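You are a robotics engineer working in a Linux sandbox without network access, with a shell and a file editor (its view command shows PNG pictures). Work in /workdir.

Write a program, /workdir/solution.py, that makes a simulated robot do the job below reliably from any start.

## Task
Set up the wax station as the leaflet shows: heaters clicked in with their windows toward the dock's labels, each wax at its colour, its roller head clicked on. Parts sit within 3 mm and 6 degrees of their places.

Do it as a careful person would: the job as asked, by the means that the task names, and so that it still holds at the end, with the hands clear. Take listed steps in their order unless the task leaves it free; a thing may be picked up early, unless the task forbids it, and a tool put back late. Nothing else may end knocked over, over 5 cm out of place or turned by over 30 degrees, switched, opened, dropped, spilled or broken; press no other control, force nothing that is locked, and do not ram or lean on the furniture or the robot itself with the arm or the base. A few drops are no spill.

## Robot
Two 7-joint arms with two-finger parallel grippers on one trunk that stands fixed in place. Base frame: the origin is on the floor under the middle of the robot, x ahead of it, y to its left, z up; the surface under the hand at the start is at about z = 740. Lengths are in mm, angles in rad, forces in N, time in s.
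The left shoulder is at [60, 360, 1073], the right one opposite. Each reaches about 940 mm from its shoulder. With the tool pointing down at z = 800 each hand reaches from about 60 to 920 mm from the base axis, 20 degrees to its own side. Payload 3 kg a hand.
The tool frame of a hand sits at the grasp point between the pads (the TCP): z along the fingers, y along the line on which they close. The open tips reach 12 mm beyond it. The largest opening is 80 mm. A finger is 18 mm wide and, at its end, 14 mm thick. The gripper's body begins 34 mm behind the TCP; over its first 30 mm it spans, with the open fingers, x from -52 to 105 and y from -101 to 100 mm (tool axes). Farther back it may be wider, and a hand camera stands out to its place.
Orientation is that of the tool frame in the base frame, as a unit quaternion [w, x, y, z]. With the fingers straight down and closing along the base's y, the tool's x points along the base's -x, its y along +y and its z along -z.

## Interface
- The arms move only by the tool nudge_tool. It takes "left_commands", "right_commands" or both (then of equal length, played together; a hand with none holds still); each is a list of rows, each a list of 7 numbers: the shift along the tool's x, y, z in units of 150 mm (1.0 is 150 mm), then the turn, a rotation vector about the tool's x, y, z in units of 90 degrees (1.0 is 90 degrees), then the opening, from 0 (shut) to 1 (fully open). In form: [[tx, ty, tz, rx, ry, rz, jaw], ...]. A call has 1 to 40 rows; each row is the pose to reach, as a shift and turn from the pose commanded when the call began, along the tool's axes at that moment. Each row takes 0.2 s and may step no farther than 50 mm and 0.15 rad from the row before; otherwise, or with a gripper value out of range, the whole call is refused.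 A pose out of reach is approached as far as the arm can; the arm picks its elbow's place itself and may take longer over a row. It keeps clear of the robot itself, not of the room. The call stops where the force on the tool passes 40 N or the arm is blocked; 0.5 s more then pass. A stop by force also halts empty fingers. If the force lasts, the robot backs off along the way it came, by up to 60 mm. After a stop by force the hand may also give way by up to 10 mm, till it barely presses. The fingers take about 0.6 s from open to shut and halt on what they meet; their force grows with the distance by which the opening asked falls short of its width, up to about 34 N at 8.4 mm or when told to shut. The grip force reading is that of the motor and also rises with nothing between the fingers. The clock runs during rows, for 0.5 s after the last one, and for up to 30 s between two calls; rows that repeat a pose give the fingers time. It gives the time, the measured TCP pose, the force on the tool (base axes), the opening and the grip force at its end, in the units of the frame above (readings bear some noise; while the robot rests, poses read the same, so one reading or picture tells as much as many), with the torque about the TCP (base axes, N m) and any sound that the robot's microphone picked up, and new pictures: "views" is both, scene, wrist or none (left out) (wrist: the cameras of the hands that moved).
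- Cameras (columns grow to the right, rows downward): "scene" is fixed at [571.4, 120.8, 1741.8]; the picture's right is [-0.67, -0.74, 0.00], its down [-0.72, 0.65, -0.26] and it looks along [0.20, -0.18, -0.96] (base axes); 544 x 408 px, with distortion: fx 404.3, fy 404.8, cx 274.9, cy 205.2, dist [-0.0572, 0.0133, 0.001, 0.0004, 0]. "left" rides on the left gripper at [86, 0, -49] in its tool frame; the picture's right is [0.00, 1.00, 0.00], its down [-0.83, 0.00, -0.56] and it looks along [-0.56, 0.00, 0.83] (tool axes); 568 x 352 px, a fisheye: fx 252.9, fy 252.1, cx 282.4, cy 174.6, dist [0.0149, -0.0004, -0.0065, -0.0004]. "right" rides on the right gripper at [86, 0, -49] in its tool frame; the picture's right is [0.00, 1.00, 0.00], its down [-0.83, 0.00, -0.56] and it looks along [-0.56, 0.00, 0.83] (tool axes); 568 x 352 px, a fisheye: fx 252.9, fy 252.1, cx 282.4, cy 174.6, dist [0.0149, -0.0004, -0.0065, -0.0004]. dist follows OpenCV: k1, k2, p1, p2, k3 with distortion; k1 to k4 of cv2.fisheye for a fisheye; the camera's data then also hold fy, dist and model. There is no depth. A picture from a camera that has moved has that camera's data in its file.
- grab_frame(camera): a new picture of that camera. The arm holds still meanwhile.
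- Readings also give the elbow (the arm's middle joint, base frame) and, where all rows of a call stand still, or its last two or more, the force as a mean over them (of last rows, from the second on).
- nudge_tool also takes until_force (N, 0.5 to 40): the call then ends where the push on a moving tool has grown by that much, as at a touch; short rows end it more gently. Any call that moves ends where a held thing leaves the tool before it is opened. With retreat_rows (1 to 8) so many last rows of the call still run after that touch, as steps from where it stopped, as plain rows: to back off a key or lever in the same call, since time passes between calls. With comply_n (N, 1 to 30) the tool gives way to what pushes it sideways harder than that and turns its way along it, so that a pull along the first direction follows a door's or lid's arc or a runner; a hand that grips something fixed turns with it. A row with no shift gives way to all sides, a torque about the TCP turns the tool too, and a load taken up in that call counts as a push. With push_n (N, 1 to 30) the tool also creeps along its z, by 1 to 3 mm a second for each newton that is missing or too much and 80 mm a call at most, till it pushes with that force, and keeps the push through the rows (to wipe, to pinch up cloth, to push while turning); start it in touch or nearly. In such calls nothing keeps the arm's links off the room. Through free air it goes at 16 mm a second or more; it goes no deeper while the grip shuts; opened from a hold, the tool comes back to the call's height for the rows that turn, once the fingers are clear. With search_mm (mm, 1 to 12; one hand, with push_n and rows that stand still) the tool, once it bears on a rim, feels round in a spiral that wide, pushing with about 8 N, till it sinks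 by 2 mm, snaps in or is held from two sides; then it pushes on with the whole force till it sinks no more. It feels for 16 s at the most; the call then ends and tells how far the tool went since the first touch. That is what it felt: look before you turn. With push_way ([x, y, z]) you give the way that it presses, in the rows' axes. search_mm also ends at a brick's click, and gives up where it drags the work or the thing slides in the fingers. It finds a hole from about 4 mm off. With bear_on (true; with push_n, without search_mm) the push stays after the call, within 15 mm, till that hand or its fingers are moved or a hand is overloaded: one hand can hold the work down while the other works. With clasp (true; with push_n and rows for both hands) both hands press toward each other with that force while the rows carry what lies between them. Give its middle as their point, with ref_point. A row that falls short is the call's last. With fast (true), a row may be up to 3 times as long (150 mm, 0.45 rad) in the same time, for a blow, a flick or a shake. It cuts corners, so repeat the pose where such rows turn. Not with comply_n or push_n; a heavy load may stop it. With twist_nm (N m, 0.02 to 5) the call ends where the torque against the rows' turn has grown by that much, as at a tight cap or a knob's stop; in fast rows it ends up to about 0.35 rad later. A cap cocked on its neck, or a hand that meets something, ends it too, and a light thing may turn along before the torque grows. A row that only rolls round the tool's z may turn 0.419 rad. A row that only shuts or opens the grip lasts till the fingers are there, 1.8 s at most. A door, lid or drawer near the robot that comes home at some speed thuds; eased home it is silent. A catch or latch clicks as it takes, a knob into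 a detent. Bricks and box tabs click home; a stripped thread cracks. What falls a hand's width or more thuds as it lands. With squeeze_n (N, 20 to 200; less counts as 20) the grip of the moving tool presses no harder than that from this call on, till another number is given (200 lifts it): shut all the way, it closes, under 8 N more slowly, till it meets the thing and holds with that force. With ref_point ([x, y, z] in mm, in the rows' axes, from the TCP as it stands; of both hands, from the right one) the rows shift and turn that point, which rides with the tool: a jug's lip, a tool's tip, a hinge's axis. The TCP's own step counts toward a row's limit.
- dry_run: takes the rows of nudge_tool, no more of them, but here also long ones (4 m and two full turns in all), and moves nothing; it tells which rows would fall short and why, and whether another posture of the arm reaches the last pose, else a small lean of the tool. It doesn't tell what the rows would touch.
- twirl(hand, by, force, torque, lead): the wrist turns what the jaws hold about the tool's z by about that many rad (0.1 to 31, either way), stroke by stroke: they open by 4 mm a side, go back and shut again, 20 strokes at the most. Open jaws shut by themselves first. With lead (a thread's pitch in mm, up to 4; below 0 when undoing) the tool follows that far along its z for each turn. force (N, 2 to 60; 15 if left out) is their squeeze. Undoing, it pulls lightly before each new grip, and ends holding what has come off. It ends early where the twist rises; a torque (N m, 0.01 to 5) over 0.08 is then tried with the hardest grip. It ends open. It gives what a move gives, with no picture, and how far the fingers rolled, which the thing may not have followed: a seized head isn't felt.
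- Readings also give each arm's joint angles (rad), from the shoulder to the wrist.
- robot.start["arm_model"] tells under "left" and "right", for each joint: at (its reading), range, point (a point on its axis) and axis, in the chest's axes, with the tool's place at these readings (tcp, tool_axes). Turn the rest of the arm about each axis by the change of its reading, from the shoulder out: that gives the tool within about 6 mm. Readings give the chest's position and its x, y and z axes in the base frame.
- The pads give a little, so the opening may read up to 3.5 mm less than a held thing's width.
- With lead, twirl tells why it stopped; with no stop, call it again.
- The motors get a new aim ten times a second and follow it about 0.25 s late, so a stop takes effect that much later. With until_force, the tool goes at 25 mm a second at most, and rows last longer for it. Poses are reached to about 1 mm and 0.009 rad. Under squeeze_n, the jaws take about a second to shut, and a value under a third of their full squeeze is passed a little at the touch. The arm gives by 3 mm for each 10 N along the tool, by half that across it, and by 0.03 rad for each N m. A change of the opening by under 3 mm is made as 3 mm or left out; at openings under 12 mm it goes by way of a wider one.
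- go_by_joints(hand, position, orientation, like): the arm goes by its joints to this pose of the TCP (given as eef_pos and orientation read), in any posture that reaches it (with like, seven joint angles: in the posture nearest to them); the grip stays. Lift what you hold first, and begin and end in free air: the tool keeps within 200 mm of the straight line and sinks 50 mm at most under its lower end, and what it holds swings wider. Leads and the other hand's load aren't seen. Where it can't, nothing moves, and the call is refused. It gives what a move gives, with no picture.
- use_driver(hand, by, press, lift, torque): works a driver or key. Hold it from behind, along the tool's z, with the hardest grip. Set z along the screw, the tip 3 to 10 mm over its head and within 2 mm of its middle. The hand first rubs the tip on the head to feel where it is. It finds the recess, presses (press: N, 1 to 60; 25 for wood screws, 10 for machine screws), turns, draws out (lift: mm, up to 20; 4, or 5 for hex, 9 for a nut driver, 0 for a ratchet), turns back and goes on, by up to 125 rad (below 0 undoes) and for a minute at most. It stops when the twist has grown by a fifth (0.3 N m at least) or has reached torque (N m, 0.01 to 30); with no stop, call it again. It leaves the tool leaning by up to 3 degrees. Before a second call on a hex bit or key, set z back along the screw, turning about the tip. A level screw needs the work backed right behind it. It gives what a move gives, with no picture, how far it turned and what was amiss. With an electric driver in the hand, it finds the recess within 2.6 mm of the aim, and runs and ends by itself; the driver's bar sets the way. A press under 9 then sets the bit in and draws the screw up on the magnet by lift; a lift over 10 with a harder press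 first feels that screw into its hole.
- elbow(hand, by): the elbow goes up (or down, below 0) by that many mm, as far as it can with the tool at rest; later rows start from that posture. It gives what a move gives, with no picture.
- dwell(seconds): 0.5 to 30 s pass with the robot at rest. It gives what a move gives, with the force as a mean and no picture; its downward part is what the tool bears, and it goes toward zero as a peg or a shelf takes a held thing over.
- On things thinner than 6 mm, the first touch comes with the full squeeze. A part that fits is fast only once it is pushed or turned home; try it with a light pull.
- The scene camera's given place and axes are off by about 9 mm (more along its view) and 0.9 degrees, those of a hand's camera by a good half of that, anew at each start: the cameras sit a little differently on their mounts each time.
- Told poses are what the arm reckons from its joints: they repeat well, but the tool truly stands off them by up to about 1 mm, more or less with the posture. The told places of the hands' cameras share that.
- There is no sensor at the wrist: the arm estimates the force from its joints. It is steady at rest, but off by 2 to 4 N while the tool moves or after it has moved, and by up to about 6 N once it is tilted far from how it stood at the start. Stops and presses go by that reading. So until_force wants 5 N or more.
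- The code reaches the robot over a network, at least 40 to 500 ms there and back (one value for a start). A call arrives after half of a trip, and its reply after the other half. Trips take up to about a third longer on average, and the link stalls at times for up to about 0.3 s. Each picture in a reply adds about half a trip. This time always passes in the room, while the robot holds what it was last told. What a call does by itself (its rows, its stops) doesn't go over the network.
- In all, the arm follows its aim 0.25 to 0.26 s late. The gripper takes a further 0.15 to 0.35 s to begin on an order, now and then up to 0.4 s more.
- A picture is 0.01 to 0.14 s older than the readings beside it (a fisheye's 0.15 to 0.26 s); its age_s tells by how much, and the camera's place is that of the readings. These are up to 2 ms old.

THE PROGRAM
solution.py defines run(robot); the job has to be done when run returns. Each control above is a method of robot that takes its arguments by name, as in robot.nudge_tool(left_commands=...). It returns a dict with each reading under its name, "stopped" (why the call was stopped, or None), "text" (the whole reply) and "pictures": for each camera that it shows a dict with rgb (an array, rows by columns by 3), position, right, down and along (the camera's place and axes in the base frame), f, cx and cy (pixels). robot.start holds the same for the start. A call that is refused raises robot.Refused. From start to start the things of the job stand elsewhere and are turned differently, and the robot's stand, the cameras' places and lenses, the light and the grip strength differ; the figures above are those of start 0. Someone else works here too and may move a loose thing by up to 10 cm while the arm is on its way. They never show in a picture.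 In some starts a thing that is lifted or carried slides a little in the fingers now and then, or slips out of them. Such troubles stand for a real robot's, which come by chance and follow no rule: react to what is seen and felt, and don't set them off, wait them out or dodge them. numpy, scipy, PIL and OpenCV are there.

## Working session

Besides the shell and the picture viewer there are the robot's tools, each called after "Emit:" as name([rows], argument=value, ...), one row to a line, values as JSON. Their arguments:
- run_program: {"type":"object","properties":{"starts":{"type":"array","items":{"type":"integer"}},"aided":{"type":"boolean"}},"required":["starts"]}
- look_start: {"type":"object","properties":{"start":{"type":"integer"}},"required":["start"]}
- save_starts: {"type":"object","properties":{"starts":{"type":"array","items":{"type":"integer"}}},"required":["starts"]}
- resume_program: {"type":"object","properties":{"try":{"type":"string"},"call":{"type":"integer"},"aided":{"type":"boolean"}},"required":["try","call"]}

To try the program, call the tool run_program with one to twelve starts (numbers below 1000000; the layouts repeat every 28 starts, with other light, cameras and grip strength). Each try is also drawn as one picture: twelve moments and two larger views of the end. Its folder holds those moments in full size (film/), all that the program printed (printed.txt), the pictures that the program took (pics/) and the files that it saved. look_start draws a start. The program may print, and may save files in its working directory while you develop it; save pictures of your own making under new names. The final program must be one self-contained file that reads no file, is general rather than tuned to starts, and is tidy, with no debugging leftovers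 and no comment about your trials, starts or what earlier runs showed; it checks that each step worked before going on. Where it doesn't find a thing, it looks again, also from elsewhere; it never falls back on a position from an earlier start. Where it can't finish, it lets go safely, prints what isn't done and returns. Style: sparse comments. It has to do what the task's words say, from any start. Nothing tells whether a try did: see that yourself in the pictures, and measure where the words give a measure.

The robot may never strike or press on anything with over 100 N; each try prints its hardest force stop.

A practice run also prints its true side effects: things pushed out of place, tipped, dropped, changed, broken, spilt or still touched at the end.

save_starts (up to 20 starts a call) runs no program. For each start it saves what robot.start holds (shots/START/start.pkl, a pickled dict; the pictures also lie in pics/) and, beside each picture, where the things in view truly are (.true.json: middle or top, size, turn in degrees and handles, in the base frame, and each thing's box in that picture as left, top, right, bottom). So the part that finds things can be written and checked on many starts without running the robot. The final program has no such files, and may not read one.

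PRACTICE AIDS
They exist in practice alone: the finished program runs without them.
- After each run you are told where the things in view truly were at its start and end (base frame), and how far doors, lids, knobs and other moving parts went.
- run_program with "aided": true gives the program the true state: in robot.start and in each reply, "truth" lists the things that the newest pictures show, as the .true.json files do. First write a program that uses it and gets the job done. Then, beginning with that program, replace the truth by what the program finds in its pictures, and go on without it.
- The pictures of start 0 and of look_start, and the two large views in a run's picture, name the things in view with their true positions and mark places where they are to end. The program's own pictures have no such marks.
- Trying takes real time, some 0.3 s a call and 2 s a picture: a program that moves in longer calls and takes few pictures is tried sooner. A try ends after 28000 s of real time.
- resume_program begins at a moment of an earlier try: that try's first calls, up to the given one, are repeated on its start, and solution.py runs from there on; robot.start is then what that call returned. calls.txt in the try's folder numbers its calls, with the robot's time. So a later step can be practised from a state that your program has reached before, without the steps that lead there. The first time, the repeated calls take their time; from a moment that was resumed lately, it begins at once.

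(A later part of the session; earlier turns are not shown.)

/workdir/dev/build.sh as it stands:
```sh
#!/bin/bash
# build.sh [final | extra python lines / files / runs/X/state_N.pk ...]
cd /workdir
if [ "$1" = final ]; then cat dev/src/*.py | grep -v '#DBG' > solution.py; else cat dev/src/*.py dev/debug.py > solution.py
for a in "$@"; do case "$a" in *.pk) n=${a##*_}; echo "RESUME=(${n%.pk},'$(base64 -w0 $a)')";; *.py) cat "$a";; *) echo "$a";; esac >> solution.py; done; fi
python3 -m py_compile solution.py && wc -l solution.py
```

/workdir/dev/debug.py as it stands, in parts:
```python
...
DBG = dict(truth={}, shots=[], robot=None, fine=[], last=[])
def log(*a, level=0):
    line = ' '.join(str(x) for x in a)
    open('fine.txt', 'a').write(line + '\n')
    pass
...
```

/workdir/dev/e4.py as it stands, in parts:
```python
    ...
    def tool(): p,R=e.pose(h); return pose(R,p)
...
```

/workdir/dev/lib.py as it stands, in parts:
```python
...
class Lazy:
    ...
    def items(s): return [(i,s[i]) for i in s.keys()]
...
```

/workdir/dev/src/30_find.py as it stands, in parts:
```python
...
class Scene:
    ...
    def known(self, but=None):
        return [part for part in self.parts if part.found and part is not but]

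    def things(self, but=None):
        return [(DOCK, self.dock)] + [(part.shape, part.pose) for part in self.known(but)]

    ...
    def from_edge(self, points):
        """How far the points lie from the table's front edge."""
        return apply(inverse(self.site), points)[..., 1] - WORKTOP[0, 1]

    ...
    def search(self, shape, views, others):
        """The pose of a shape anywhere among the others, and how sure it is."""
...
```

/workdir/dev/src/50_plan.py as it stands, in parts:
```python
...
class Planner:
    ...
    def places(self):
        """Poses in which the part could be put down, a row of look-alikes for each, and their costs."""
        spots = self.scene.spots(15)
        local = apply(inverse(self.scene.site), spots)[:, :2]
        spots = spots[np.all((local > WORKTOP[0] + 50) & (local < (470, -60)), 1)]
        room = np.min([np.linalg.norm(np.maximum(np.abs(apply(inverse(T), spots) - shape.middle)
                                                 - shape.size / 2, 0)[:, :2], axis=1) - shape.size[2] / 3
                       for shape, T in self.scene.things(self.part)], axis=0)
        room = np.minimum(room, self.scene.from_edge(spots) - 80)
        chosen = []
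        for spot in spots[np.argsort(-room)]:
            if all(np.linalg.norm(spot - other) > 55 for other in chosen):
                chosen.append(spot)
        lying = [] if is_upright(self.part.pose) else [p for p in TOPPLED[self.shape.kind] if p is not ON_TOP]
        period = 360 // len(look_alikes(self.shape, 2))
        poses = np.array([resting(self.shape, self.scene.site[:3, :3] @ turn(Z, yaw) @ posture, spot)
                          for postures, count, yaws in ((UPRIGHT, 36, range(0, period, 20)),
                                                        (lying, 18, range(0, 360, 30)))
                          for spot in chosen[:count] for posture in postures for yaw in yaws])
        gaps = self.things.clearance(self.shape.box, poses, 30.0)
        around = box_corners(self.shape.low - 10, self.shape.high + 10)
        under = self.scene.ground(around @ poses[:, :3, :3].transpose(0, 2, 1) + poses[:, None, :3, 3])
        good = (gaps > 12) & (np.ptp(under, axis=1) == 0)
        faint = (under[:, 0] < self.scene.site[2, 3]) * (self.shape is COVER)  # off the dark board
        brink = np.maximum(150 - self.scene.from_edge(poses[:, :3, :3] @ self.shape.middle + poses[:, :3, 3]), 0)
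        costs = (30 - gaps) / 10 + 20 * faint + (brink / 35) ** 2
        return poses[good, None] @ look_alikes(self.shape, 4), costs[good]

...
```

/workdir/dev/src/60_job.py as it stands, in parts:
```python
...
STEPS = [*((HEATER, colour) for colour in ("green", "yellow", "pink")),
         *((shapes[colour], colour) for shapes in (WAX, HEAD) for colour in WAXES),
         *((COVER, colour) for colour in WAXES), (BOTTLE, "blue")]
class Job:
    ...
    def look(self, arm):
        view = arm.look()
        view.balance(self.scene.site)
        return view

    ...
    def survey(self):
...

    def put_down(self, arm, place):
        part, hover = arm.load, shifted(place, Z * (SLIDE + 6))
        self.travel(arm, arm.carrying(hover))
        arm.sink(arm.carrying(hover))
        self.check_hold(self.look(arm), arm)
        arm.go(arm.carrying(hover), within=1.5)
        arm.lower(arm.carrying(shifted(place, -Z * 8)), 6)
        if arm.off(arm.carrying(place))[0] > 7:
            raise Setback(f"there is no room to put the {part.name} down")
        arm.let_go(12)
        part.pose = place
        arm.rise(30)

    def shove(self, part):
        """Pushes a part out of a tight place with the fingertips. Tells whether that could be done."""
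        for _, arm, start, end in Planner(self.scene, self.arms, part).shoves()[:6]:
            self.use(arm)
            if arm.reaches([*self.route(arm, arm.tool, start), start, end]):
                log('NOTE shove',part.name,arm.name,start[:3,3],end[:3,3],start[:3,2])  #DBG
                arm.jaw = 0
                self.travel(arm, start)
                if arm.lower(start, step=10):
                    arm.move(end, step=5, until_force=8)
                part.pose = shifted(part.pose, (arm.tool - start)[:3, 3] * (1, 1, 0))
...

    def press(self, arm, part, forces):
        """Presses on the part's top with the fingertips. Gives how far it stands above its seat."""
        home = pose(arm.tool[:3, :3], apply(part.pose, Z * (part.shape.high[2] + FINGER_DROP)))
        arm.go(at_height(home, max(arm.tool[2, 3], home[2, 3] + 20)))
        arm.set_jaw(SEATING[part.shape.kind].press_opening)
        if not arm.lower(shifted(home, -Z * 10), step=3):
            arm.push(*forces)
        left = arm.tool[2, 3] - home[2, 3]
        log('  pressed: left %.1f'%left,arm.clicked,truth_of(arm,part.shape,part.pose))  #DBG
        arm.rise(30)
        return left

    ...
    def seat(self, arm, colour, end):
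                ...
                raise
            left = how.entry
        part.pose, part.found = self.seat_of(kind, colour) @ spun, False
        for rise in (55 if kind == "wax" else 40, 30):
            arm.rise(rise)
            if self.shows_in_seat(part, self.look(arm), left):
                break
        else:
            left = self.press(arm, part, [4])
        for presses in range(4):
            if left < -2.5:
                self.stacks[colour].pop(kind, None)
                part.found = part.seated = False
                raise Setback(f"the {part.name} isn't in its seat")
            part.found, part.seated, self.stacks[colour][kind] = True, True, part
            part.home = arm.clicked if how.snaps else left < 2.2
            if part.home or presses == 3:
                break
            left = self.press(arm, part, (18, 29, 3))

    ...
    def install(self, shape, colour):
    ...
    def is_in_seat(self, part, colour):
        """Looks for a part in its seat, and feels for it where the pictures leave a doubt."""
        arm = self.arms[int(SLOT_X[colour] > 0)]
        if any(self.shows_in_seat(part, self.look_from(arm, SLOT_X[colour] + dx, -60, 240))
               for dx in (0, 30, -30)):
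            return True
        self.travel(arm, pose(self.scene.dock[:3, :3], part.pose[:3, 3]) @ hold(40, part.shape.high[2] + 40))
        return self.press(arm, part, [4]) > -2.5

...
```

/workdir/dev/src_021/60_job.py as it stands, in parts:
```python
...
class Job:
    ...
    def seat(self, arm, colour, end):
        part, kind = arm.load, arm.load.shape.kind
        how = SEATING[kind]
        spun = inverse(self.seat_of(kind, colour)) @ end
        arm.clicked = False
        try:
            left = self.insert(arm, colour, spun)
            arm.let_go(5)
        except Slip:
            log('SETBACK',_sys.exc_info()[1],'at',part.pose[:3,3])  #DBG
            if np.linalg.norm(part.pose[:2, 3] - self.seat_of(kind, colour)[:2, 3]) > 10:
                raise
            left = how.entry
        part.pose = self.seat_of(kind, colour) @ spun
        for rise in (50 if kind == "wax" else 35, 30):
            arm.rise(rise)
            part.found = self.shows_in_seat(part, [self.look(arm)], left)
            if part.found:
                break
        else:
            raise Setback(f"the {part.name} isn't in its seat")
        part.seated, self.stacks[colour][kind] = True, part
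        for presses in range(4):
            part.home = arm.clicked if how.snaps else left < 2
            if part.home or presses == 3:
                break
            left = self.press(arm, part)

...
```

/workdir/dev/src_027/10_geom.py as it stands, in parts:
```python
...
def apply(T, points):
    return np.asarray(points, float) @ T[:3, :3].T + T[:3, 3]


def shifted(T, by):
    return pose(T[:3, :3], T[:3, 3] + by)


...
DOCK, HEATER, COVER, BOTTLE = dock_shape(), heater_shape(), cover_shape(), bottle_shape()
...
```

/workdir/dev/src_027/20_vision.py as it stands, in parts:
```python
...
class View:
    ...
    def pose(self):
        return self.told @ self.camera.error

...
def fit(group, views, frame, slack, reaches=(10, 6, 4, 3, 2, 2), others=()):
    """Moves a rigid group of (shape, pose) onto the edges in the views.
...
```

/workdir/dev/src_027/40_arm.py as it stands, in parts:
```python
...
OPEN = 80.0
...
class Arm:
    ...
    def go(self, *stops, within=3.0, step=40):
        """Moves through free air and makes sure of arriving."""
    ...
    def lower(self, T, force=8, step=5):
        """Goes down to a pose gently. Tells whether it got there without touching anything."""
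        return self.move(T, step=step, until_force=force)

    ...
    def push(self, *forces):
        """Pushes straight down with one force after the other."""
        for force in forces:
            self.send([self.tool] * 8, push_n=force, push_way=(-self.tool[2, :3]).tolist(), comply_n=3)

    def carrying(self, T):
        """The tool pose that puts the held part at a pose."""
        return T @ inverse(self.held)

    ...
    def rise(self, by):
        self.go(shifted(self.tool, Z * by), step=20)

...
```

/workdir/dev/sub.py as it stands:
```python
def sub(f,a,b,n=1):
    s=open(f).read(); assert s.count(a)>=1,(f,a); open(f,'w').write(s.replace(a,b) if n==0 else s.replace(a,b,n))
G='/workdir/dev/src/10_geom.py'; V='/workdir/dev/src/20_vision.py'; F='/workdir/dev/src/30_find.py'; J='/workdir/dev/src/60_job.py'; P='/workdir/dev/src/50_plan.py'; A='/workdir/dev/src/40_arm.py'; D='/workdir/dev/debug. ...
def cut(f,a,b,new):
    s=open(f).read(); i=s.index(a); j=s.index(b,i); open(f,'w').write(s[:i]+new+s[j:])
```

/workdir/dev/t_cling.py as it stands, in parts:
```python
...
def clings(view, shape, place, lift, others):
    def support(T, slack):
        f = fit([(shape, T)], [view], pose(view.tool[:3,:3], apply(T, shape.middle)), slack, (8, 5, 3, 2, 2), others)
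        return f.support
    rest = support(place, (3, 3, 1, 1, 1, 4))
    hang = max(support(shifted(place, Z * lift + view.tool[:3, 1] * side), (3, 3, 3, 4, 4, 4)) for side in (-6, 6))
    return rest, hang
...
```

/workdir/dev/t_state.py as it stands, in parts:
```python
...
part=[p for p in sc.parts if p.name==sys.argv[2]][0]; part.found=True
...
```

View /tmp/cl.png

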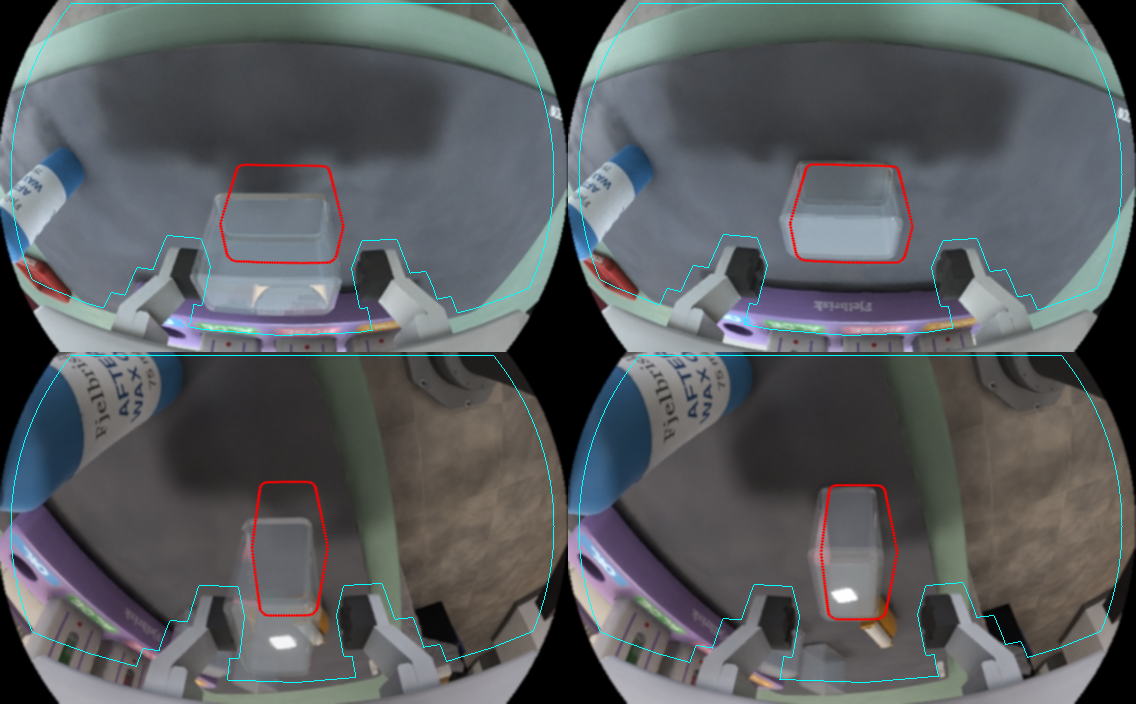

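```bash
cd /workdir; cat > /tmp/e.py <<'EOF'
exec(open('/workdir/dev/sub.py').read())
sub(J,'''        part.pose = place
        arm.rise(30)
''','''        part.pose = place
        above = shifted(arm.tool, Z * 30)
        arm.go(above, step=20)
        for _ in range(3):
            if part.shape is not COVER or not self.clings(part, self.look(arm), 30):
                break
            log('NOTE clings',part.name)  #DBG
            if not arm.lower(shifted(above, -Z * 38), 6, step=3):
                arm.push(12)
                arm.jaw = min(arm.jaw + 12, OPEN)
                arm.push(12, 3)
            arm.go(above, step=20)
''')
sub(J,'''    def put_down(self, arm, place):
''','''    def clings(self, part, view, rise):
        """Tells whether a part that was let go has risen with one of the fingers."""
        def support(shift, slack):
            T = shifted(part.pose, shift)
            frame = pose(view.tool[:3, :3], apply(T, part.shape.middle))
            return fit([(part.shape, T)], [view], frame, slack, (8, 5, 3, 2, 2), others).support

        others = self.scene.things(part)
        hanging = max(support(Z * rise + view.tool[:3, 1] * side, (3, 3, 3, 4, 4, 4)) for side in (-6, 6))
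        log('  clings? %.2f rests %.2f'%(hanging,support(0, (3, 3, 1, 1, 1, 4))))  #DBG
        return hanging > max(support(0, (3, 3, 1, 1, 1, 4)), 0.35)

    def put_down(self, arm, place):
''')
sub(P,'''        brink = np.maximum(150 - self.scene.from_edge(poses[:, :3, :3] @ self.shape.middle + poses[:, :3, 3]), 0)
''','''        middles = poses[:, :3, :3] @ self.shape.middle + poses[:, :3, 3]
        brink = np.maximum(150 - self.scene.from_edge(middles), 0)
''')
EOF
python3 /tmp/e.py; cat dev/t_state.py; (time python3 dev/t_state.py runs/027_start391/state_330.pk "rose wax" pink) 2>&1 | tail -22 | cut -c1-200
```

```text
exec(open('/workdir/dev/t_plan.py').read().split("if __name__")[0])
st=pickle.load(open(sys.argv[1],'rb')); sc=Scene(st['site']); sc.dock=st['dock']
for p,d in zip(sc.parts,st['parts']): p.__dict__.update(d)
job=Job.__new__(Job); job.scene,job.arms=sc,arms
job.stacks={c:{k:sc.parts[i] for k,i in s.items()} for c,s in st['stacks'].items()}
part=[p for p in sc.parts if p.name==sys.argv[2]][0]; part.found=True
seat=job.seat_of(part.shape.kind,sys.argv[3])
print([(p.name[:9],apply(p.pose,p.shape.middle).round().tolist()) for p in sc.known() if not p.seated], compare(part.shape,part.pose))
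for hop in range(8):
    o=next(job.options([part],seat),None)
    if o is None: print('NO PLAN'); break
    m,q=o; print(q.name,describe(m)); q.pose=m.end
    if m.seats: break
[('scrap tra', [886.0, -375.0, 752.0]), ('rose wax', [762.0, -17.0, 775.0]), ('aloe wax', [685.0, -350.0, 798.0]), ('oil bottl', [640.0, -440.0, 796.0]), ('yellow ro', [655.0, 60.0, 762.0]), ('pink ro
cover left c5.1 az   7 t 15^ L680 -> az  80 t 15^ L656 h47 to [790.19 250.   748.4 ] up skew 0
rose wax right c9.2 az  78 t 37v L631 -> az -70 t 55^ L650 h101 to [ 730.27 -125.02  748.4 ] up skew 0
rose wax left c0.3 az  20 t 40^ L683 -> az   0 t 40^ L672 h90 SEAT

real	0m6.245s
user	0m6.033s
sys	0m0.104s
```

```bash
cd /workdir; cat runs/027_start389/printed.txt | head; grep -n "=====\|pressed\|released\|SETBACK\|NOTE\|lowered" runs/027_start389/fine.txt | sed -n 1,70p | cut -c1-160
```

```text
Not done: the wax at the yellow label isn't pressed home.
Not done: the wax at the pink label isn't pressed home.
73:===== heater green
101:  lowered: left 7.7 
103:  released: left 13.9 False 
114:  pressed: left -0.3 True 
116:===== heater yellow
139:  lowered: left 7.7 
141:  released: left 13.5 False 
152:  pressed: left 1.0 True 
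154:===== heater pink
175:  lowered: left 7.9 
177:  released: left 13.9 False 
188:  pressed: left 0.4 True 
190:===== wax yellow
234:  lowered: left 86.9 
237:  released: left 33.1 False 
250:  pressed: left 11.5 False 
258:  pressed: left 3.5 False 
266:  pressed: left 2.3 False 
268:===== wax pink
313:  lowered: left 86.3 
316:  released: left 38.8 False 
331:  pressed: left 30.3 False 
339:  pressed: left 18.1 False 
347:  pressed: left 9.8 False 
349:===== wax green
371:  lowered: left 90.0 
383:  lowered: left 86.6 
386:  released: left 28.5 False 
400:  pressed: left -0.1 False 
403:===== head yellow
428:  lowered: left 7.7 
432:  released: left 3.2 True 
437:===== head pink
460:SETBACK the left hand met something
494:SETBACK the left hand met something
534:  lowered: left 11.0 
538:  released: left 0.3 True 
544:===== head green
565:  lowered: left 6.9 
569:  released: left 1.5 True 
575:===== cover yellow
598:  lowered: left 0.9 
599:  released: left 0.9 False 
604:===== cover pink
625:  lowered: left 0.7 
626:  released: left 0.7 False 
631:===== cover green
678:  lowered: left 1.1 
679:  released: left 1.1 False 
684:===== bottle blue
706:  lowered: left 0.1 
707:  released: left 0.1 False 
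```

```bash
cd /workdir; sed -n '233,267p;312,348p;430,436p;455,462p;490,495p;534,543p' runs/027_start389/fine.txt | cut -c1-200 | sed 's/q \[[^]]*\]//' ; ls runs/027_start389 | head -30; grep -h "pressed" runs/02[3-7]*/fine.txt | grep False | awk '{print $3}' | sort -n | tr '\n' ' '
```

```text
    l 15 {'until_force': 8} jaw 0 -> [859.8 124.8 950.5] off [ 0.5 -0.5 64.9] 0.2 F [3.7 1.1 4. ] op 49.4  324.9 stopped in row 5 (left hand): the force on the to
  lowered: left 86.9 
    l 11 {'comply_n': 3, 'until_force': 33} jaw 0 -> [860.  124.4 896.6] off [ 0.2 -0.4 11. ] 0.4 F [-1.6  2.9 20.4] op 49.4  328.2  
    l 8 {'push_n': 3, 'push_way': [-0.6459945323171256, 0.0006879600983142977, 0.7633417261798815], 'comply_n': 3} jaw 0 -> [859.7 124.5 896.7] off [-0.3  0.1  0.1] 0.1 F [ 0.5 -0.9 -0.3] op 49.4 q [ 
  released: left 33.1 False 
    l 3 {} jaw 54 -> [859.7 124.5 896.6] off [ 0.   0.  -0.1] 0.0 F [ 1.8 -0.7  4.9] op 54.5  333.1  
    l 3 {} jaw 54 -> [859.7 124.9 953.1] off [0.  0.4 1.5] 0.0 F [3.4 1.3 2.6] op 54.5  334.5  
    [shot 36 call 173]
  in seat honey wax 0.0 0.16 0.84 [-0.1  0.   2.2]
  in seat honey wax 8.0 0.15 0.84 [ 0.2 -0.3 -0.7]
  in seat honey wax 16.0 0.65 0.99 [-0.3  0.7  4.3]
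    l 1 {} jaw 54 -> [859.4 125.5 953.9] off [0.  0.2 0.8] 0.0 F [3.6 1.  3.5] op 54.5  335.8  
    l 3 {} jaw 13 -> [859.4 125.5 953.9] off [0. 0. 0.] 0.0 F [3.5 0.7 3.5] op 13.2  337.5  
    l 20 {'until_force': 8} jaw 13 -> [859.9 124.9 938.4] off [ 0.5 -0.4 43.4] 0.4 F [2.6 1.7 5.4] op 13.2  339.9 stopped in row 8 (left hand): the force on the t
    l 8 {'push_n': 18, 'push_way': [-0.6522290346461207, 0.0006953401222240094, 0.7580216374660447], 'comply_n': 3} jaw 13 -> [859.9 124.8 938. ] off [ 0.  -0.1 -0.4] 0.5 F [ 2.7  3.7 18.3] op 13.2 q 
    l 8 {'push_n': 29, 'push_way': [-0.6589367053164733, 0.003279983600081999, 0.7521912390438048], 'comply_n': 3} jaw 13 -> [859.6 124.8 914.3] off [ -0.3   0.  -23.7] 0.6 F [ 4.1 -0.1 18. ] op 13.2 
    l 8 {'push_n': 3, 'push_way': [-0.6589368676414411, 0.008655774949851302, 0.7521484441404523], 'comply_n': 3} jaw 13 -> [859.4 125.  916.5] off [-0.2  0.2  2.2] 0.7 F [ 3.5 -0.2  2.8] op 13.2 q [ 
  pressed: left 11.5 False 
    l 2 {} jaw 13 -> [859.3 125.3 945.3] off [-0.1  0.3 -1.2] 0.6 F [2.7 0.7 3.6] op 13.2  348.0  
    l 1 {} jaw 13 -> [859.3 124.9 945.8] off [-0.1 -0.4  0.5] 0.1 F [2.9 0.8 4.1] op 13.2  348.9  
    l 3 {} jaw 13 -> [859.3 124.9 945.8] off [0. 0. 0.] 0.0 F [3.  0.7 4.1] op 13.2  350.2  
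    l 17 {'until_force': 8} jaw 13 -> [859.1 125.3 914.5] off [-0.3 -0.  19.5] 0.1 F [2.7 0.9 5. ] op 13.2  353.6 stopped in row 14 (left hand): the force on the 
    l 8 {'push_n': 18, 'push_way': [-0.6521630107823363, 0.012151981690108483, 0.7579813564384824], 'comply_n': 3} jaw 13 -> [859.1 125.2 914.3] off [ 0.  -0.1 -0.2] 0.5 F [ 1.8  1.4 17. ] op 13.0 q [
    l 8 {'push_n': 29, 'push_way': [-0.6589035274118147, 0.009599760005999849, 0.7521661958451039], 'comply_n': 3} jaw 13 -> [859.  125.2 905.3] off [-0.1  0.  -9. ] 0.7 F [ 1.2  2.2 29.4] op 13.0 q [
    l 8 {'push_n': 3, 'push_way': [-0.6669667164749347, 0.00730721299735756, 0.7450516785786441], 'comply_n': 3} jaw 13 -> [858.7 126.1 908.5] off [-0.3  0.9  3.2] 1.2 F [3.1 0.1 2.7] op 13.2 q [ 0.2 
  pressed: left 3.5 False 
    l 2 {} jaw 13 -> [859.  125.6 938.3] off [ 0.3 -0.5 -0.2] 0.0 F [2.  0.6 1.9] op 13.2  361.6  
    l 1 {} jaw 13 -> [859.  125.4 938.2] off [-0.4  0.1 -0.1] 0.0 F [2.  0.3 2.4] op 13.2  362.6  
    l 3 {} jaw 13 -> [859.  125.5 938.2] off [0.  0.1 0. ] 0.0 F [1.9 0.2 2.1] op 13.2  363.9  
    l 15 {'until_force': 8} jaw 13 -> [859.3 125.7 905.4] off [-0.1  0.4 10.4] 0.2 F [2.6 0.3 4.8] op 13.2  367.5 stopped in row 14 (left hand): the force on the 
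    l 8 {'push_n': 18, 'push_way': [-0.6541360979000694, 0.009591966353102386, 0.756316044789182], 'comply_n': 3} jaw 13 -> [859.3 125.4 905.2] off [ 0.  -0.3 -0.2] 0.5 F [-0.4  2.2 18.5] op 13.0 q [ 
    l 8 {'push_n': 29, 'push_way': [-0.6608400184610639, 0.009608963827727435, 0.7504652808854902], 'comply_n': 3} jaw 13 -> [859.1 125.5 905.2] off [-0.2  0.1  0. ] 0.6 F [ 1.7  3.  29. ] op 13.0 q [
    l 8 {'push_n': 3, 'push_way': [-0.6683557461183655, 0.008463387453837658, 0.7437936324703037], 'comply_n': 3} jaw 13 -> [858.7 126.3 907.3] off [-0.4  0.8  2.1] 1.2 F [3.5 0.  3.3] op 13.2 q [ 0.2
  pressed: left 2.3 False 
    l 2 {} jaw 13 -> [858.4 126.  937.9] off [-0.3 -0.3  0.6] 0.0 F [3.6 0.4 3.2] op 13.2  375.6  
    l 15 {'until_force': 8} jaw 0 -> [858.5  49.6 951.8] off [-0.2 -0.2 64.3] 0.3 F [3.4 1.1 4.5] op 49.4  437.9 stopped in row 4 (left hand): the force on the to
  lowered: left 86.3 
    l 11 {'comply_n': 3, 'until_force': 33} jaw 0 -> [858.2  49.  904.3] off [-0.3 -0.6 16.8] 1.1 F [ 1.9  2.4 25.1] op 49.4  441.2  
    l 8 {'push_n': 3, 'push_way': [-0.655552157234326, 0.00959126191661319, 0.7550889860408956], 'comply_n': 3} jaw 0 -> [857.8  49.2 904.3] off [-0.4  0.2  0. ] 0.2 F [ 3.4 -0.7 -0.3] op 49.4 q [ 0.2
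  released: left 38.8 False 
    l 3 {} jaw 54 -> [858.1  49.3 905.8] off [0.3 0.1 1.5] 0.5 F [3.4 0.6 3.2] op 54.5  445.3  
    l 3 {} jaw 54 -> [858.3  49.5 960. ] off [ 0.2  0.2 -0.8] 0.1 F [ 3.7 -0.3  3. ] op 54.5  446.6  
    [shot 43 call 236]
  in seat rose wax 0.0 0.11 0.90 [ 0.4 -0.   0. ]
  in seat rose wax 8.0 0.18 0.91 [ 0.4  0.3 -0.5]
  in seat rose wax 16.0 0.16 0.90 [-0.1 -0.3 -0.9]
  in seat rose wax 24.0 0.23 0.98 [-0.2 -0.2  2.1]
  in seat rose wax 32.0 0.90 0.99 [-0.2  0.   8.5]
    l 1 {} jaw 54 -> [859.7  49.6 961. ] off [-0.  -0.2  1. ] 0.1 F [ 3.1 -0.6  4. ] op 54.5  448.0  
    l 3 {} jaw 13 -> [859.6  49.6 960.8] off [-0.1  0.  -0.2] 0.0 F [ 3.  -0.5  3.9] op 13.2  449.7  
    l 22 {'until_force': 8} jaw 13 -> [859.   48.9 944.9] off [-0.7 -0.9 49.9] 0.1 F [3.  0.4 4.7] op 13.2  452.1 stopped in row 9 (left hand): the force on the t
    l 8 {'push_n': 18, 'push_way': [-0.6575271458777591, 0.008663865436900781, 0.7533810389633782], 'comply_n': 3} jaw 13 -> [859.8  49.4 944.9] off [0.8 0.5 0. ] 0.7 F [ 1.9  0.8 18.4] op 13.2 q [ 0.
    l 8 {'push_n': 29, 'push_way': [-0.6669987227841503, 0.008627458040408827, 0.7450089065051992], 'comply_n': 3} jaw 13 -> [860.2  49.8 931.8] off [  0.4   0.4 -13.1] 0.3 F [ 3.4  1.3 23. ] op 13.2 
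    l 8 {'push_n': 3, 'push_way': [-0.6703055676185177, 0.007468585711626939, 0.7420476172369834], 'comply_n': 3} jaw 13 -> [859.4  49.7 935.3] off [-0.8 -0.1  3.5] 0.8 F [2.7 1.6 3.5] op 13.2 q [ 0.2
  pressed: left 30.3 False 
    l 2 {} jaw 13 -> [859.3  49.8 965. ] off [-0.1  0.1 -0.3] 0.1 F [4.1 0.6 3.1] op 13.2  460.2  
    l 1 {} jaw 13 -> [859.3  49.5 965.1] off [-0.4 -0.3  0.1] 0.1 F [4.  0.7 3. ] op 13.2  461.1  
    l 3 {} jaw 13 -> [859.3  49.5 965.1] off [0. 0. 0.] 0.0 F [4.  0.5 3. ] op 13.2  462.6  
    l 24 {'until_force': 8} jaw 13 -> [860.8  50.  931.9] off [ 1.1  0.2 36.9] 0.3 F [3.6 0.4 4.5] op 13.2  466.3 stopped in row 15 (left hand): the force on the 
    l 8 {'push_n': 18, 'push_way': [-0.6636715262719599, 0.010506984495449807, 0.7479503382529215], 'comply_n': 3} jaw 13 -> [860.6  49.8 931.8] off [-0.2 -0.2 -0.1] 0.8 F [ 5.2  1.5 18. ] op 13.0 q [
    l 8 {'push_n': 29, 'push_way': [-0.6702628171646644, 0.010342184626406592, 0.742051746944673], 'comply_n': 3} jaw 13 -> [860.8  49.7 921.9] off [ 0.2 -0.1 -9.9] 0.2 F [ 4.4  1.7 23.6] op 13.0 q [ 
    l 8 {'push_n': 3, 'push_way': [-0.6730132657108799, 0.011064584038982823, 0.7395476449541438], 'comply_n': 3} jaw 13 -> [859.8  50.  923.1] off [-1.   0.3  1.2] 0.9 F [4.1 0.8 2.9] op 13.2 q [ 0.2
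  pressed: left 18.1 False 
    l 2 {} jaw 13 -> [859.6  49.8 952. ] off [-0.2 -0.2 -1.1] 0.0 F [4.  0.9 1.1] op 13.2  474.4  
    l 1 {} jaw 13 -> [859.7  49.8 952.3] off [-0.  -0.   0.3] 0.0 F [3.8 0.8 1. ] op 13.2  475.3  
    l 3 {} jaw 13 -> [859.7  49.8 952.3] off [0. 0. 0.] 0.0 F [3.8 0.9 1.4] op 13.2  476.6  
    l 20 {'until_force': 8} jaw 13 -> [860.2  50.1 921.9] off [ 0.5  0.3 26.9] 0.0 F [2.9 1.3 5.7] op 13.2  479.9 stopped in row 13 (left hand): the force on the 
    l 8 {'push_n': 18, 'push_way': [-0.6622434136415204, 0.009608169945756459, 0.749227164589432], 'comply_n': 3} jaw 13 -> [860.3  50.2 921.7] off [ 0.1  0.1 -0.2] 0.5 F [ 2.8  3.4 17.2] op 13.2 q [ 
    l 8 {'push_n': 29, 'push_way': [-0.6683557461183655, 0.009614759955824077, 0.7437796400961475], 'comply_n': 3} jaw 13 -> [860.6  50.6 912.9] off [ 0.3  0.4 -8.8] 0.4 F [ 3.5  1.7 24. ] op 13.2 q [
    l 8 {'push_n': 3, 'push_way': [-0.6730400115903222, 0.00847892010171507, 0.7395574695129569], 'comply_n': 3} jaw 13 -> [859.9  50.6 914.8] off [-0.7  0.   1.9] 0.8 F [3.  0.  3.6] op 13.2 q [ 0.2 
  pressed: left 9.8 False 
    l 2 {} jaw 13 -> [859.9  50.2 945.5] off [ 0.  -0.4  0.7] 0.0 F [2.6 0.4 3.1] op 13.2  488.0  
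    l 8 {'push_n': 29, 'push_way': [-0.5790665021061415, 0.0013791104737444345, 0.8152791449515061], 'comply_n': 3} jaw 0 -> [859.3 125.5 899.8] off [-0.5  0.7 -4.7] 0.3 F [-0.7  3.9 28.8] op 45.6 q [
    l 8 {'push_n': 3, 'push_way': [-0.5826633851791034, 0.0019720926883563528, 0.8127111974262791], 'comply_n': 3} jaw 0 -> [858.9 125.6 901.1] off [-0.4  0.1  1.3] 0.6 F [3.4 0.3 2.9] op 45.6 q [-0. 
  released: left 3.2 True 
    l 3 {} jaw 51 -> [858.9 125.7 901.1] off [0.  0.1 0. ] 0.6 F [2.9 1.1 4.3] op 50.6  598.3  
    l 3 {} jaw 51 -> [858.6 125.3 940.9] off [-0.3 -0.4 -0.2] 0.0 F [2.4 0.9 3. ] op 50.6  599.6  
    [shot 52 call 322]
  in seat yellow roller head 0.0 0.83 0.75 [ 0.3 -0.5  2.3]
    l 3 {} jaw 0 -> [859.4  50.5 915.6] off [ 0.   0.7 -0.2] 0.2 F [2.9 1.8 3.7] op 45.8  624.7  
    l 1 {} jaw 0 -> [859.4  50.  912.6] off [0.  0.2 2.5] 0.5 F [3.2 3.7 8. ] op 45.8  625.6  
    l 1 {} jaw 0 -> [859.7  50.2 912.1] off [0.3 0.4 2. ] 0.2 F [ 2.7  4.5 11.1] op 45.8  626.5  
    l 1 {} jaw 0 -> [859.7  50.2 911.9] off [0.3 0.4 1.8] 0.2 F [ 2.2  4.2 12.8] op 45.8  627.4  
    l 1 {} jaw 0 -> [859.6  50.  911.2] off [0.2 0.2 1.1] 0.5 F [ 3.8  5.4 14.5] op 45.8  628.3  
SETBACK the left hand met something
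    l 17 {} jaw 0 -> [653.2 -29.2 855.3] off [-1.4 -0.4 -5.2] 0.7 F [4.  0.7 4.4] op 45.8  632.4  
    l 3 {'until_force': 12} jaw 0 -> [654.3 -29.7 785.9] off [-0.3 -0.9  0.8] 0.5 F [2.9 1.  4.7] op 45.8  635.9  
    l 1 {} jaw 0 -> [858.7  50.  912.7] off [0.2 0.4 2.6] 0.5 F [1.9 0.5 8. ] op 45.6  666.7  
    l 1 {} jaw 0 -> [858.8  49.8 912.6] off [0.3 0.2 2.5] 0.2 F [ 1.9  2.4 10.6] op 45.6  667.6  
    l 1 {} jaw 0 -> [858.9  49.8 912.2] off [0.4 0.2 2.1] 0.2 F [ 0.5  3.6 14.3] op 45.6  668.5  
    l 1 {} jaw 0 -> [858.7  50.  911.1] off [0.2 0.4 1. ] 0.3 F [ 2.1  3.9 15.2] op 45.6  669.4  
SETBACK the left hand met something
    l 16 {} jaw 0 -> [651.9 -28.4 853.7] off [-1.4  0.2 -6.8] 0.4 F [3.8 0.8 2.6] op 45.6  673.4  
  lowered: left 11.0 
    r 8 {'push_n': 18, 'push_way': [-0.7061483137525569, -0.0029328651952325933, 0.7080578770737369], 'comply_n': 3} jaw 0 -> [858.5  49.4 899.6] off [ -1.1  -0.8 -10.4] 0.3 F [-0.5 -1.1  6.6] op 45.8
    r 8 {'push_n': 29, 'push_way': [-0.7093006734107806, -0.00031018921542140705, 0.70490599265552], 'comply_n': 3} jaw 0 -> [859.3  49.6 899.2] off [ 0.8  0.2 -0.4] 0.4 F [-2.2 -3.4 30. ] op 45.8 q [
    r 8 {'push_n': 3, 'push_way': [-0.7118940741932227, -0.002615575361639759, 0.7022819846002754], 'comply_n': 3} jaw 0 -> [858.2  49.3 899.3] off [-1.1 -0.3  0.1] 0.3 F [1.5 1.5 3.5] op 45.8 q [ 0.3
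  released: left 0.3 True 
    r 3 {} jaw 51 -> [858.2  49.3 899.4] off [0.  0.  0.1] 0.0 F [-0.6 -0.1 -0.1] op 50.9  729.5  
    r 3 {} jaw 51 -> [858.1  48.1 936.3] off [-0.1 -1.2 -3.1] 0.8 F [-0.1  0.1 -0.3] op 50.9  730.8  
    r 1 {} jaw 51 -> [858.1  49.2 940.3] off [-0.1 -0.1  0.9] 0.5 F [-0.8  1.1 -0.8] op 50.9  731.8  
    [shot 64 call 401]
  in seat pink roller head 0.0 0.76 0.95 [-0.5 -1.1  2. ]
calls.txt
film
film.png
fine.txt
pics
printed.txt
shots.pk
solution.py
state_106.pk
state_133.pk
state_151.pk
state_195.pk
state_213.pk
state_258.pk
state_297.pk
state_323.pk
state_348.pk
state_374.pk
state_402.pk
state_425.pk
state_44.pk
state_446.pk
state_465.pk
state_483.pk
state_506.pk
state_77.pk
-1.0 -1.0 -0.9 -0.9 -0.6 -0.5 -0.5 -0.5 -0.5 -0.4 -0.4 -0.3 -0.2 -0.2 -0.1 -0.1 -0.1 -0.1 -0.1 -0.1 -0.1 -0.1 0.0 0.0 0.0 0.0 0.0 0.0 0.0 0.0 0.0 0.0 0.0 0.0 0.0 0.0 0.1 0.1 0.1 0.1 0.1 0.2 0.2 0.2 0.2 0.2 0.2 0.2 0.2 0.2 0.3 0.3 0.3 0.3 0.3 0.3 0.3 0.3 0.3 0.3 0.3 0.4 0.4 0.4 0.4 0.4 0.4 0.4 0.5 0.5 0.5 0.5 0.5 0.5 0.5 0.6 0.6 0.6 0.6 0.6 0.6 0.6 0.6 0.6 0.6 0.6 0.7 0.7 0.7 0.7 0.8 0.8 0.8 0.9 0.9 1.0 1.0 1.0 1.0 1.0 1.1 1.2 1.2 1.2 1.2 1.2 1.3 1.4 1.4 1.5 1.9 1.9 2.0 2.1 2.3 2.3 2.7 3.1 3.3 3.5 3.7 4.2 4.9 5.1 5.2 5.3 5.5 5.7 5.7 5.9 6.2 6.4 7.2 7.4 7.5 7.6 8.8 9.7 9.8 11.5 11.7 12.6 13.9 14.1 14.8 15.5 15.6 16.1 18.1 18.8 19.7 20.6 22.0 23.8 27.8 30.3 
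```

```bash
cd /workdir; cat > /tmp/s.py <<'EOF'
import glob,re,numpy as np
out={}
for f in sorted(glob.glob('runs/02[3-7]*/fine.txt')):
    L=open(f).read().split('\n'); kind=None
    for i,l in enumerate(L):
        if l.startswith('====='): kind=l.split()[1]
        if l.startswith('  pressed') and "'push_n': 29" in L[i-2]:
            z=lambda s: float(re.search(r'-> \[(.*?)\]',s).group(1).split()[2])
            F=float(re.search(r'F \[(.*?)\]',L[i-2]).group(1).split()[2])
            left=float(l.split()[2]); out.setdefault(kind,[]).append((left+z(L[i-2])-z(L[i-1]),left,F,l.split()[3]))
for k,v in out.items():
    a=np.array([x[:3] for x in v]); h=a[a[:,2]>27]
    print(k,len(v),'stalled:',len(h),'loaded',np.percentile(h[:,0],[0,5,50,95,100]).round(1),'unloaded',np.percentile(h[:,1],[0,5,50,95,100]).round(1), 'noclick',sum(x[3]=='False' for x in v))
    print('  sliding F',np.sort(a[a[:,2]<=27][:,2]).tolist())
EOF
python3 /tmp/s.py
```

```text
heater 87 stalled: 87 loaded [-1.2 -0.9 -0.1  0.7  1. ] unloaded [-1.2 -0.7  0.   0.9  1.1] noclick 0
  sliding F []
wax 120 stalled: 57 loaded [-1.2 -0.8  0.1  0.8  1. ] unloaded [-1.  -0.7  0.3  1.2  3.5] noclick 120
  sliding F [13.7, 14.5, 15.0, 15.1, 15.1, 15.3, 15.6, 15.7, 15.8, 15.9, 16.1, 16.3, 16.4, 16.6, 16.7, 16.8, 16.8, 16.9, 17.2, 17.2, 17.4, 17.5, 17.6, 17.6, 17.6, 17.7, 17.9, 18.0, 18.1, 18.4, 18.9, 19.4, 19.5, 19.8, 20.2, 20.3, 20.3, 20.5, 20.5, 20.5, 20.6, 20.8, 21.2, 21.5, 21.5, 21.8, 22.4, 22.4, 22.5, 23.0, 23.5, 23.6, 23.8, 24.0, 24.0, 24.1, 24.5, 24.8, 25.2, 25.9, 26.4, 26.6, 26.9]
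cover 4 stalled: 4 loaded [-1.  -1.  -0.8 -0.3 -0.3] unloaded [-0.4 -0.4 -0.1  0.2  0.3] noclick 4
  sliding F []
```

```bash
cd /workdir; cat > /tmp/e.py <<'EOF'
exec(open('/workdir/dev/sub.py').read())
sub(A,'''    def carrying(self, T):
''','''    def push_home(self):
        """Pushes down firmly for as long as the work gives way. Gives the height that it came to."""
        self.push(18)
        for _ in range(10):
            before = self.tool[2, 3]
            self.push(30)
            if self.tool[2, 3] > before - 1.5:
                break
        height = self.tool[2, 3]
        self.push(3)
        return height

    def carrying(self, T):
''')
sub(J,'''    def press(self, arm, part, forces):
''','''    def press(self, arm, part, firmly=False):
''')
sub(J,'''        if not arm.lower(shifted(home, -Z * 10), step=3):
            arm.push(*forces)
        left = arm.tool[2, 3] - home[2, 3]
''','''        touched = not arm.lower(shifted(home, -Z * 10), step=3)
        if touched and not firmly:
            arm.push(4)
        left = (arm.push_home() if touched and firmly else arm.tool[2, 3]) - home[2, 3]
''')
sub(J,"left = self.press(arm, part, [4])","left = self.press(arm, part)")
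sub(J,"left = self.press(arm, part, (18, 29, 3))","left = self.press(arm, part, firmly=True)")
sub(J,"return self.press(arm, part, [4]) > -2.5","return self.press(arm, part) > -2.5")
EOF
python3 /tmp/e.py
for n in 262 297; do python3 dev/t_state.py runs/027_start391/state_$n.pk "rose wax" pink 2>&1 | tail -n +2 | cut -c1-200; echo; done; cd dev; time python3 t_top.py 0 20 2>&1 | tail -8 | cut -c1-200
```

```text
aloe wax right c1.0 az-158 t  5^ L580 -> az -80 t  5^ L595 h89 to [ 745.33 -380.01  740.4 ] up skew 0
oil bottle right c2.3 az -60 t  5v L495 -> az -60 t  5v L591 h111 to [ 745.35 -440.01  740.4 ] up skew 0
NO PLAN

NO PLAN

12 L17 wax post 1 [306. -76.] r26s r6 l1 4s
13 L25 cover post 0 [ 83. -82.] r17 r3 r0 6s
14 L4 cover post 1 [  62. -156.] l14 l1 l0 5s
15 L26 cover post 1 [ -79. -114.] l13 l1 l0 5s
16 L15 head post 0 [  34. -198.] l22 l4 l0 3s
17 L20 cover post 0 [  30. -100.] l15 l1 l0 5s
18 L25 wax post 1 [203. -59.] r11 r1 r0 3s
19 L16 wax post 1 [ 179. -138.] r8 r0 2s
real	1m27.095s
user	1m25.990s
sys	0m0.192s
```

```bash
cd /workdir; for n in 262 297 330; do python3 dev/t_state.py runs/027_start391/state_$n.pk "rose wax" pink 2>&1 | head -1 | cut -c1-700; done; grep -n "=====\|SETBACK\|NOTE\|^plan\|search\|CHECKP" runs/027_start391/fine.txt | sed -n 28,90p | cut -c1-170
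```

```text
[('scrap tra', [886.0, -375.0, 752.0]), ('rose wax', [765.0, -23.0, 775.0]), ('aloe wax', [699.0, -245.0, 806.0]), ('oil bottl', [640.0, -260.0, 804.0]), ('yellow ro', [655.0, 60.0, 762.0]), ('pink roll', [655.0, -30.0, 762.0]), ('green rol', [655.0, 150.0, 762.0]), ('cover', [735.0, -72.0, 772.0]), ('cover', [735.0, 129.0, 772.0]), ('cover', [716.0, -2.0, 772.0])] at [765.45 -22.86 775.21] yaw -137 tilt 90
[('scrap tra', [886.0, -375.0, 752.0]), ('rose wax', [765.0, -23.0, 775.0]), ('aloe wax', [685.0, -335.0, 798.0]), ('oil bottl', [640.0, -440.0, 796.0]), ('yellow ro', [655.0, 60.0, 762.0]), ('pink roll', [655.0, -30.0, 762.0]), ('green rol', [655.0, 150.0, 762.0]), ('cover', [735.0, -72.0, 772.0]), ('cover', [735.0, 129.0, 772.0]), ('cover', [716.0, -2.0, 772.0])] at [765.45 -22.86 775.21] yaw -137 tilt 90
[('scrap tra', [886.0, -375.0, 752.0]), ('rose wax', [762.0, -17.0, 775.0]), ('aloe wax', [685.0, -350.0, 798.0]), ('oil bottl', [640.0, -440.0, 796.0]), ('yellow ro', [655.0, 60.0, 762.0]), ('pink roll', [655.0, -30.0, 762.0]), ('green rol', [655.0, 150.0, 762.0]), ('cover', [735.0, -72.0, 772.0]), ('cover', [735.0, 129.0, 772.0]), ('cover', [713.0, -1.0, 772.0])] at [762.02 -17.31 775.06] yaw 6 tilt 91
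237:plan honey wax left c0.0 az  20 t 40^ L544 -> az   0 t 40^ L645 h90 SEAT
277:===== wax pink
278:  CHECKPOINT 200
279:plan rose wax right c2.4 az   4 t 35^ L619 -> az   0 t 35^ L641 h87 to [760.2  55.  748.4] up skew 0
293:SETBACK the rose wax slipped out
296:  CHECKPOINT 215
310:search rose wax 0.59 at [758.8  55.2 806.4] yaw 90 tilt 0
312:plan rose wax left c0.0 az   0 t 40^ L583 -> az   0 t 40^ L672 h90 SEAT
324:SETBACK the rose wax slipped out at [779.5  52.1 834.1]
325:SETBACK the rose wax slipped out
328:  CHECKPOINT 237
341:search rose wax 0.62 at [765.4 -22.9 775.2] yaw -137 tilt 90
343:plan oil bottle left c1.4 az   0 t 45^ L616 -> az   0 t 45^ L685 h76 to [ 640.3 -260.   748.4] up skew 0
362:  CHECKPOINT 262
363:plan aloe wax right c0.8 az-158 t  5^ L580 -> az 100 t  5^ L542 h89 to [ 685.3 -335.   740.4] up skew 0
385:  CHECKPOINT 280
386:plan oil bottle right c1.9 az -60 t  5v L495 -> az -60 t  5v L487 h111 to [ 640.3 -440.   740.4] up skew 0
405:  CHECKPOINT 297
406:NOTE shove rose wax right [803.3 -88.5 802.2] [775.8 -40.8 802.2] [ 0.4  0.  -0.9]
411:SETBACK outside a move no way was found to bring a wax to its seat
412:  CHECKPOINT 303
426:search rose wax 0.49 at [762.  -17.3 775.1] yaw 6 tilt 91
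428:plan aloe wax right c0.1 az  10 t  5v L521 -> az -70 t  5v L533 h89 to [ 685.3 -350.   740.4] up skew 0
450:  CHECKPOINT 330
451:plan aloe wax right c0.0 az  20 t  5v L522 -> az  40 t  5v L525 h89 to [ 685.3 -350.   740.4] up skew 0
472:  CHECKPOINT 347
473:plan aloe wax right c0.0 az  40 t  5v L525 -> az  40 t  5v L525 h89 to [ 685.3 -350.   740.4] up skew 0
494:  CHECKPOINT 364
495:plan aloe wax right c0.0 az  40 t  5v L525 -> az  40 t  5v L525 h89 to [ 685.3 -350.   740.4] up skew 0
516:  CHECKPOINT 381
517:plan aloe wax right c0.0 az  40 t  5v L525 -> az  40 t  5v L525 h89 to [ 685.3 -350.   740.4] up skew 0
538:  CHECKPOINT 398
539:plan aloe wax right c0.0 az  40 t  5v L525 -> az  40 t  5v L525 h89 to [ 685.3 -350.   740.4] up skew 0
560:  CHECKPOINT 415
561:plan aloe wax right c0.0 az  40 t  5v L525 -> az  40 t  5v L525 h89 to [ 685.3 -350.   740.4] up skew 0
582:  CHECKPOINT 432
583:plan aloe wax right c0.0 az  40 t  5v L525 -> az  40 t  5v L525 h89 to [ 685.3 -350.   740.4] up skew 0
604:===== wax green
605:  CHECKPOINT 449
606:plan aloe wax right c1.8 az-140 t 40^ L661 -> az   0 t 40^ L682 h90 SEAT
618:SETBACK the aloe wax slipped out at [ 735.9 -117.3  828.8]
619:SETBACK the aloe wax slipped out
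622:  CHECKPOINT 462
634:search aloe wax 0.69 at [ 766.3 -217.1  760.9] yaw 34 tilt 91
636:plan aloe wax right c7.0 az 125 t 26^ L695 -> az -40 t 65v L515 h84 to [ 700.3 -185.   748.4] up skew 0
656:  CHECKPOINT 488
657:plan aloe wax right c0.2 az -40 t 40^ L522 -> az   0 t 40^ L682 h90 SEAT
713:===== head yellow
714:  CHECKPOINT 531
715:plan yellow roller head left c2.5 az   5 t 35^ L520 -> az   0 t 35^ L648 h18 SEAT
723:SETBACK things aren't where they were
726:  CHECKPOINT 540
740:search yellow roller head 0.75 at [698.9  72.5 762.3] yaw 102 tilt 0
742:plan yellow roller head left c3.7 az 102 t  5^ L631 -> az 150 t  5^ L579 h20 to [700.2 310.  748.4] up skew 0
762:  CHECKPOINT 565
763:plan yellow roller head left c0.0 az  60 t 40^ L533 -> az   0 t 40^ L640 h18 SEAT
775:SETBACK the yellow roller head slipped out at [776.3 188.  819.6]
776:SETBACK the yellow roller head slipped out
779:  CHECKPOINT 578
790:search yellow roller head 0.71 at [705.2 180.3 760.8] yaw 119 tilt 107
792:plan cover left c3.7 az-176 t  5^ L647 -> az   0 t  5^ L679 h41 to [ 640.3 -155.   748.4] up skew 0
806:SETBACK the cover slipped out
809:  CHECKPOINT 601
```

```bash
cd /workdir; cat > /tmp/e.py <<'EOF'
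exec(open('/workdir/dev/sub.py').read())
sub(J,'''        above = shifted(arm.tool, Z * 30)
        arm.go(above, step=20)
        for _ in range(3):
            if part.shape is not COVER or not self.clings(part, self.look(arm), 30):
                break
            log('NOTE clings',part.name)  #DBG
            if not arm.lower(shifted(above, -Z * 38), 6, step=3):
                arm.push(12)
                arm.jaw = min(arm.jaw + 12, OPEN)
                arm.push(12, 3)
            arm.go(above, step=20)
''','''        arm.rise(30)
        if part.shape is COVER:
            self.shed(arm, part, 30)
''')
sub(J,'''    def put_down(self, arm, place):
''','''    def shed(self, arm, part, rise):
        """Frees a part that clings to a finger, by pressing it on the table while opening further."""
        above = arm.tool
        for _ in range(3):
            if not self.clings(part, self.look(arm), rise):
                break
            log('NOTE clings',part.name)  #DBG
            if not arm.lower(shifted(above, -Z * (rise + 8)), 6, step=3):
                arm.push(12)
                arm.jaw = min(arm.jaw + 12, OPEN)
                arm.push(12, 3)
            arm.go(above, step=20)

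    def put_down(self, arm, place):
''')
EOF
python3 /tmp/e.py
cat > dev/x_shed.py <<'EOF'

def _work(self):
    self.survey(); arm = self.arms[1]
    part = min((p for p in self.scene.known() if p.shape is COVER), key=lambda p: np.linalg.norm(p.pose[:3, 3] - arm.tool[:3, 3]))
    self.shed(arm, part, 30)
    for shape, colour in STEPS:
        log('=====', shape.kind, colour)
        self.install(shape, colour)
Job.work = _work
EOF
dev/build.sh runs/027_start383/state_393.pk dev/x_shed.py
```

```text
2073 solution.py
```

Emit:
resume_program(try="027_start383", call=393)

```text
start 383: the program ran to its end; ended at 774 s after 60 calls; force stops 0; side effects: none; picture: runs/031_start383/film.png
truly, at the start (base frame, mm): wax heater dock middle [855.0, 20.0, 766.0], turned -90.0 degrees; honey wax cartridge middle [737.0, -238.0, 806.0], turned -110.0 degrees; clear roller cover middle [735.0, 130.0, 772.0], turned -86.0 degrees; rose wax cartridge middle [855.0, -242.0, 806.0], turned -86.0 degrees; clear roller cover middle [735.0, 30.0, 772.0], turned -93.0 degrees; aloe wax cartridge middle [675.0, -230.0, 806.0], turned -81.0 degrees; clear roller cover middle [735.0, -70.0, 772.0], turned -83.0 degrees; after wax oil bottle middle [670.0, -140.0, 804.0], turned -90.0 degrees; roll-on heater middle [675.0, 275.0, 798.0], turned -82.0 degrees; yellow roller head middle [655.0, 60.0, 762.0], turned -85.0 degrees; roll-on heater middle [765.0, 263.0, 798.0], turned -95.0 degrees; pink roller head middle [655.0, -30.0, 762.0], turned -98.0 degrees; roll-on heater middle [855.0, 275.0, 798.0], turned -87.0 degrees; green roller head middle [655.0, 150.0, 762.0], turned -90.0 degrees; wax station board middle [770.0, 20.0, 744.0], turned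 -90.0 degrees
truly, at the end (base frame, mm): wax heater dock middle [855.0, 20.0, 766.0], turned -90.0 degrees; honey wax cartridge middle [860.0, 125.0, 832.0], turned -90.0 degrees; clear roller cover middle [860.0, 51.0, 890.0], turned -90.0 degrees; rose wax cartridge middle [860.0, 50.0, 832.0], turned -90.0 degrees; clear roller cover middle [861.0, 126.0, 890.0], turned -90.0 degrees; aloe wax cartridge middle [860.0, -25.0, 832.0], turned -90.0 degrees; clear roller cover middle [860.0, -25.0, 890.0], turned -90.0 degrees; after wax oil bottle middle [860.0, -95.0, 822.0], turned -90.0 degrees; roll-on heater middle [860.0, -25.0, 816.0], turned -89.0 degrees; yellow roller head middle [860.0, 125.0, 896.0], turned -91.0 degrees; roll-on heater middle [860.0, 125.0, 816.0], turned -90.0 degrees; pink roller head middle [860.0, 50.0, 896.0], turned -90.0 degrees; roll-on heater middle [860.0, 50.0, 816.0], turned -90.0 degrees; green roller head middle [860.0, -25.0, 896.0], turned -90.0 degrees; scrap tray middle [885.0, -375.0, 752.0], turned -90.0 degrees
restored [array([-0.6, -0.4, -0.2]), array([0.2, 0.1, 0.3])]
```

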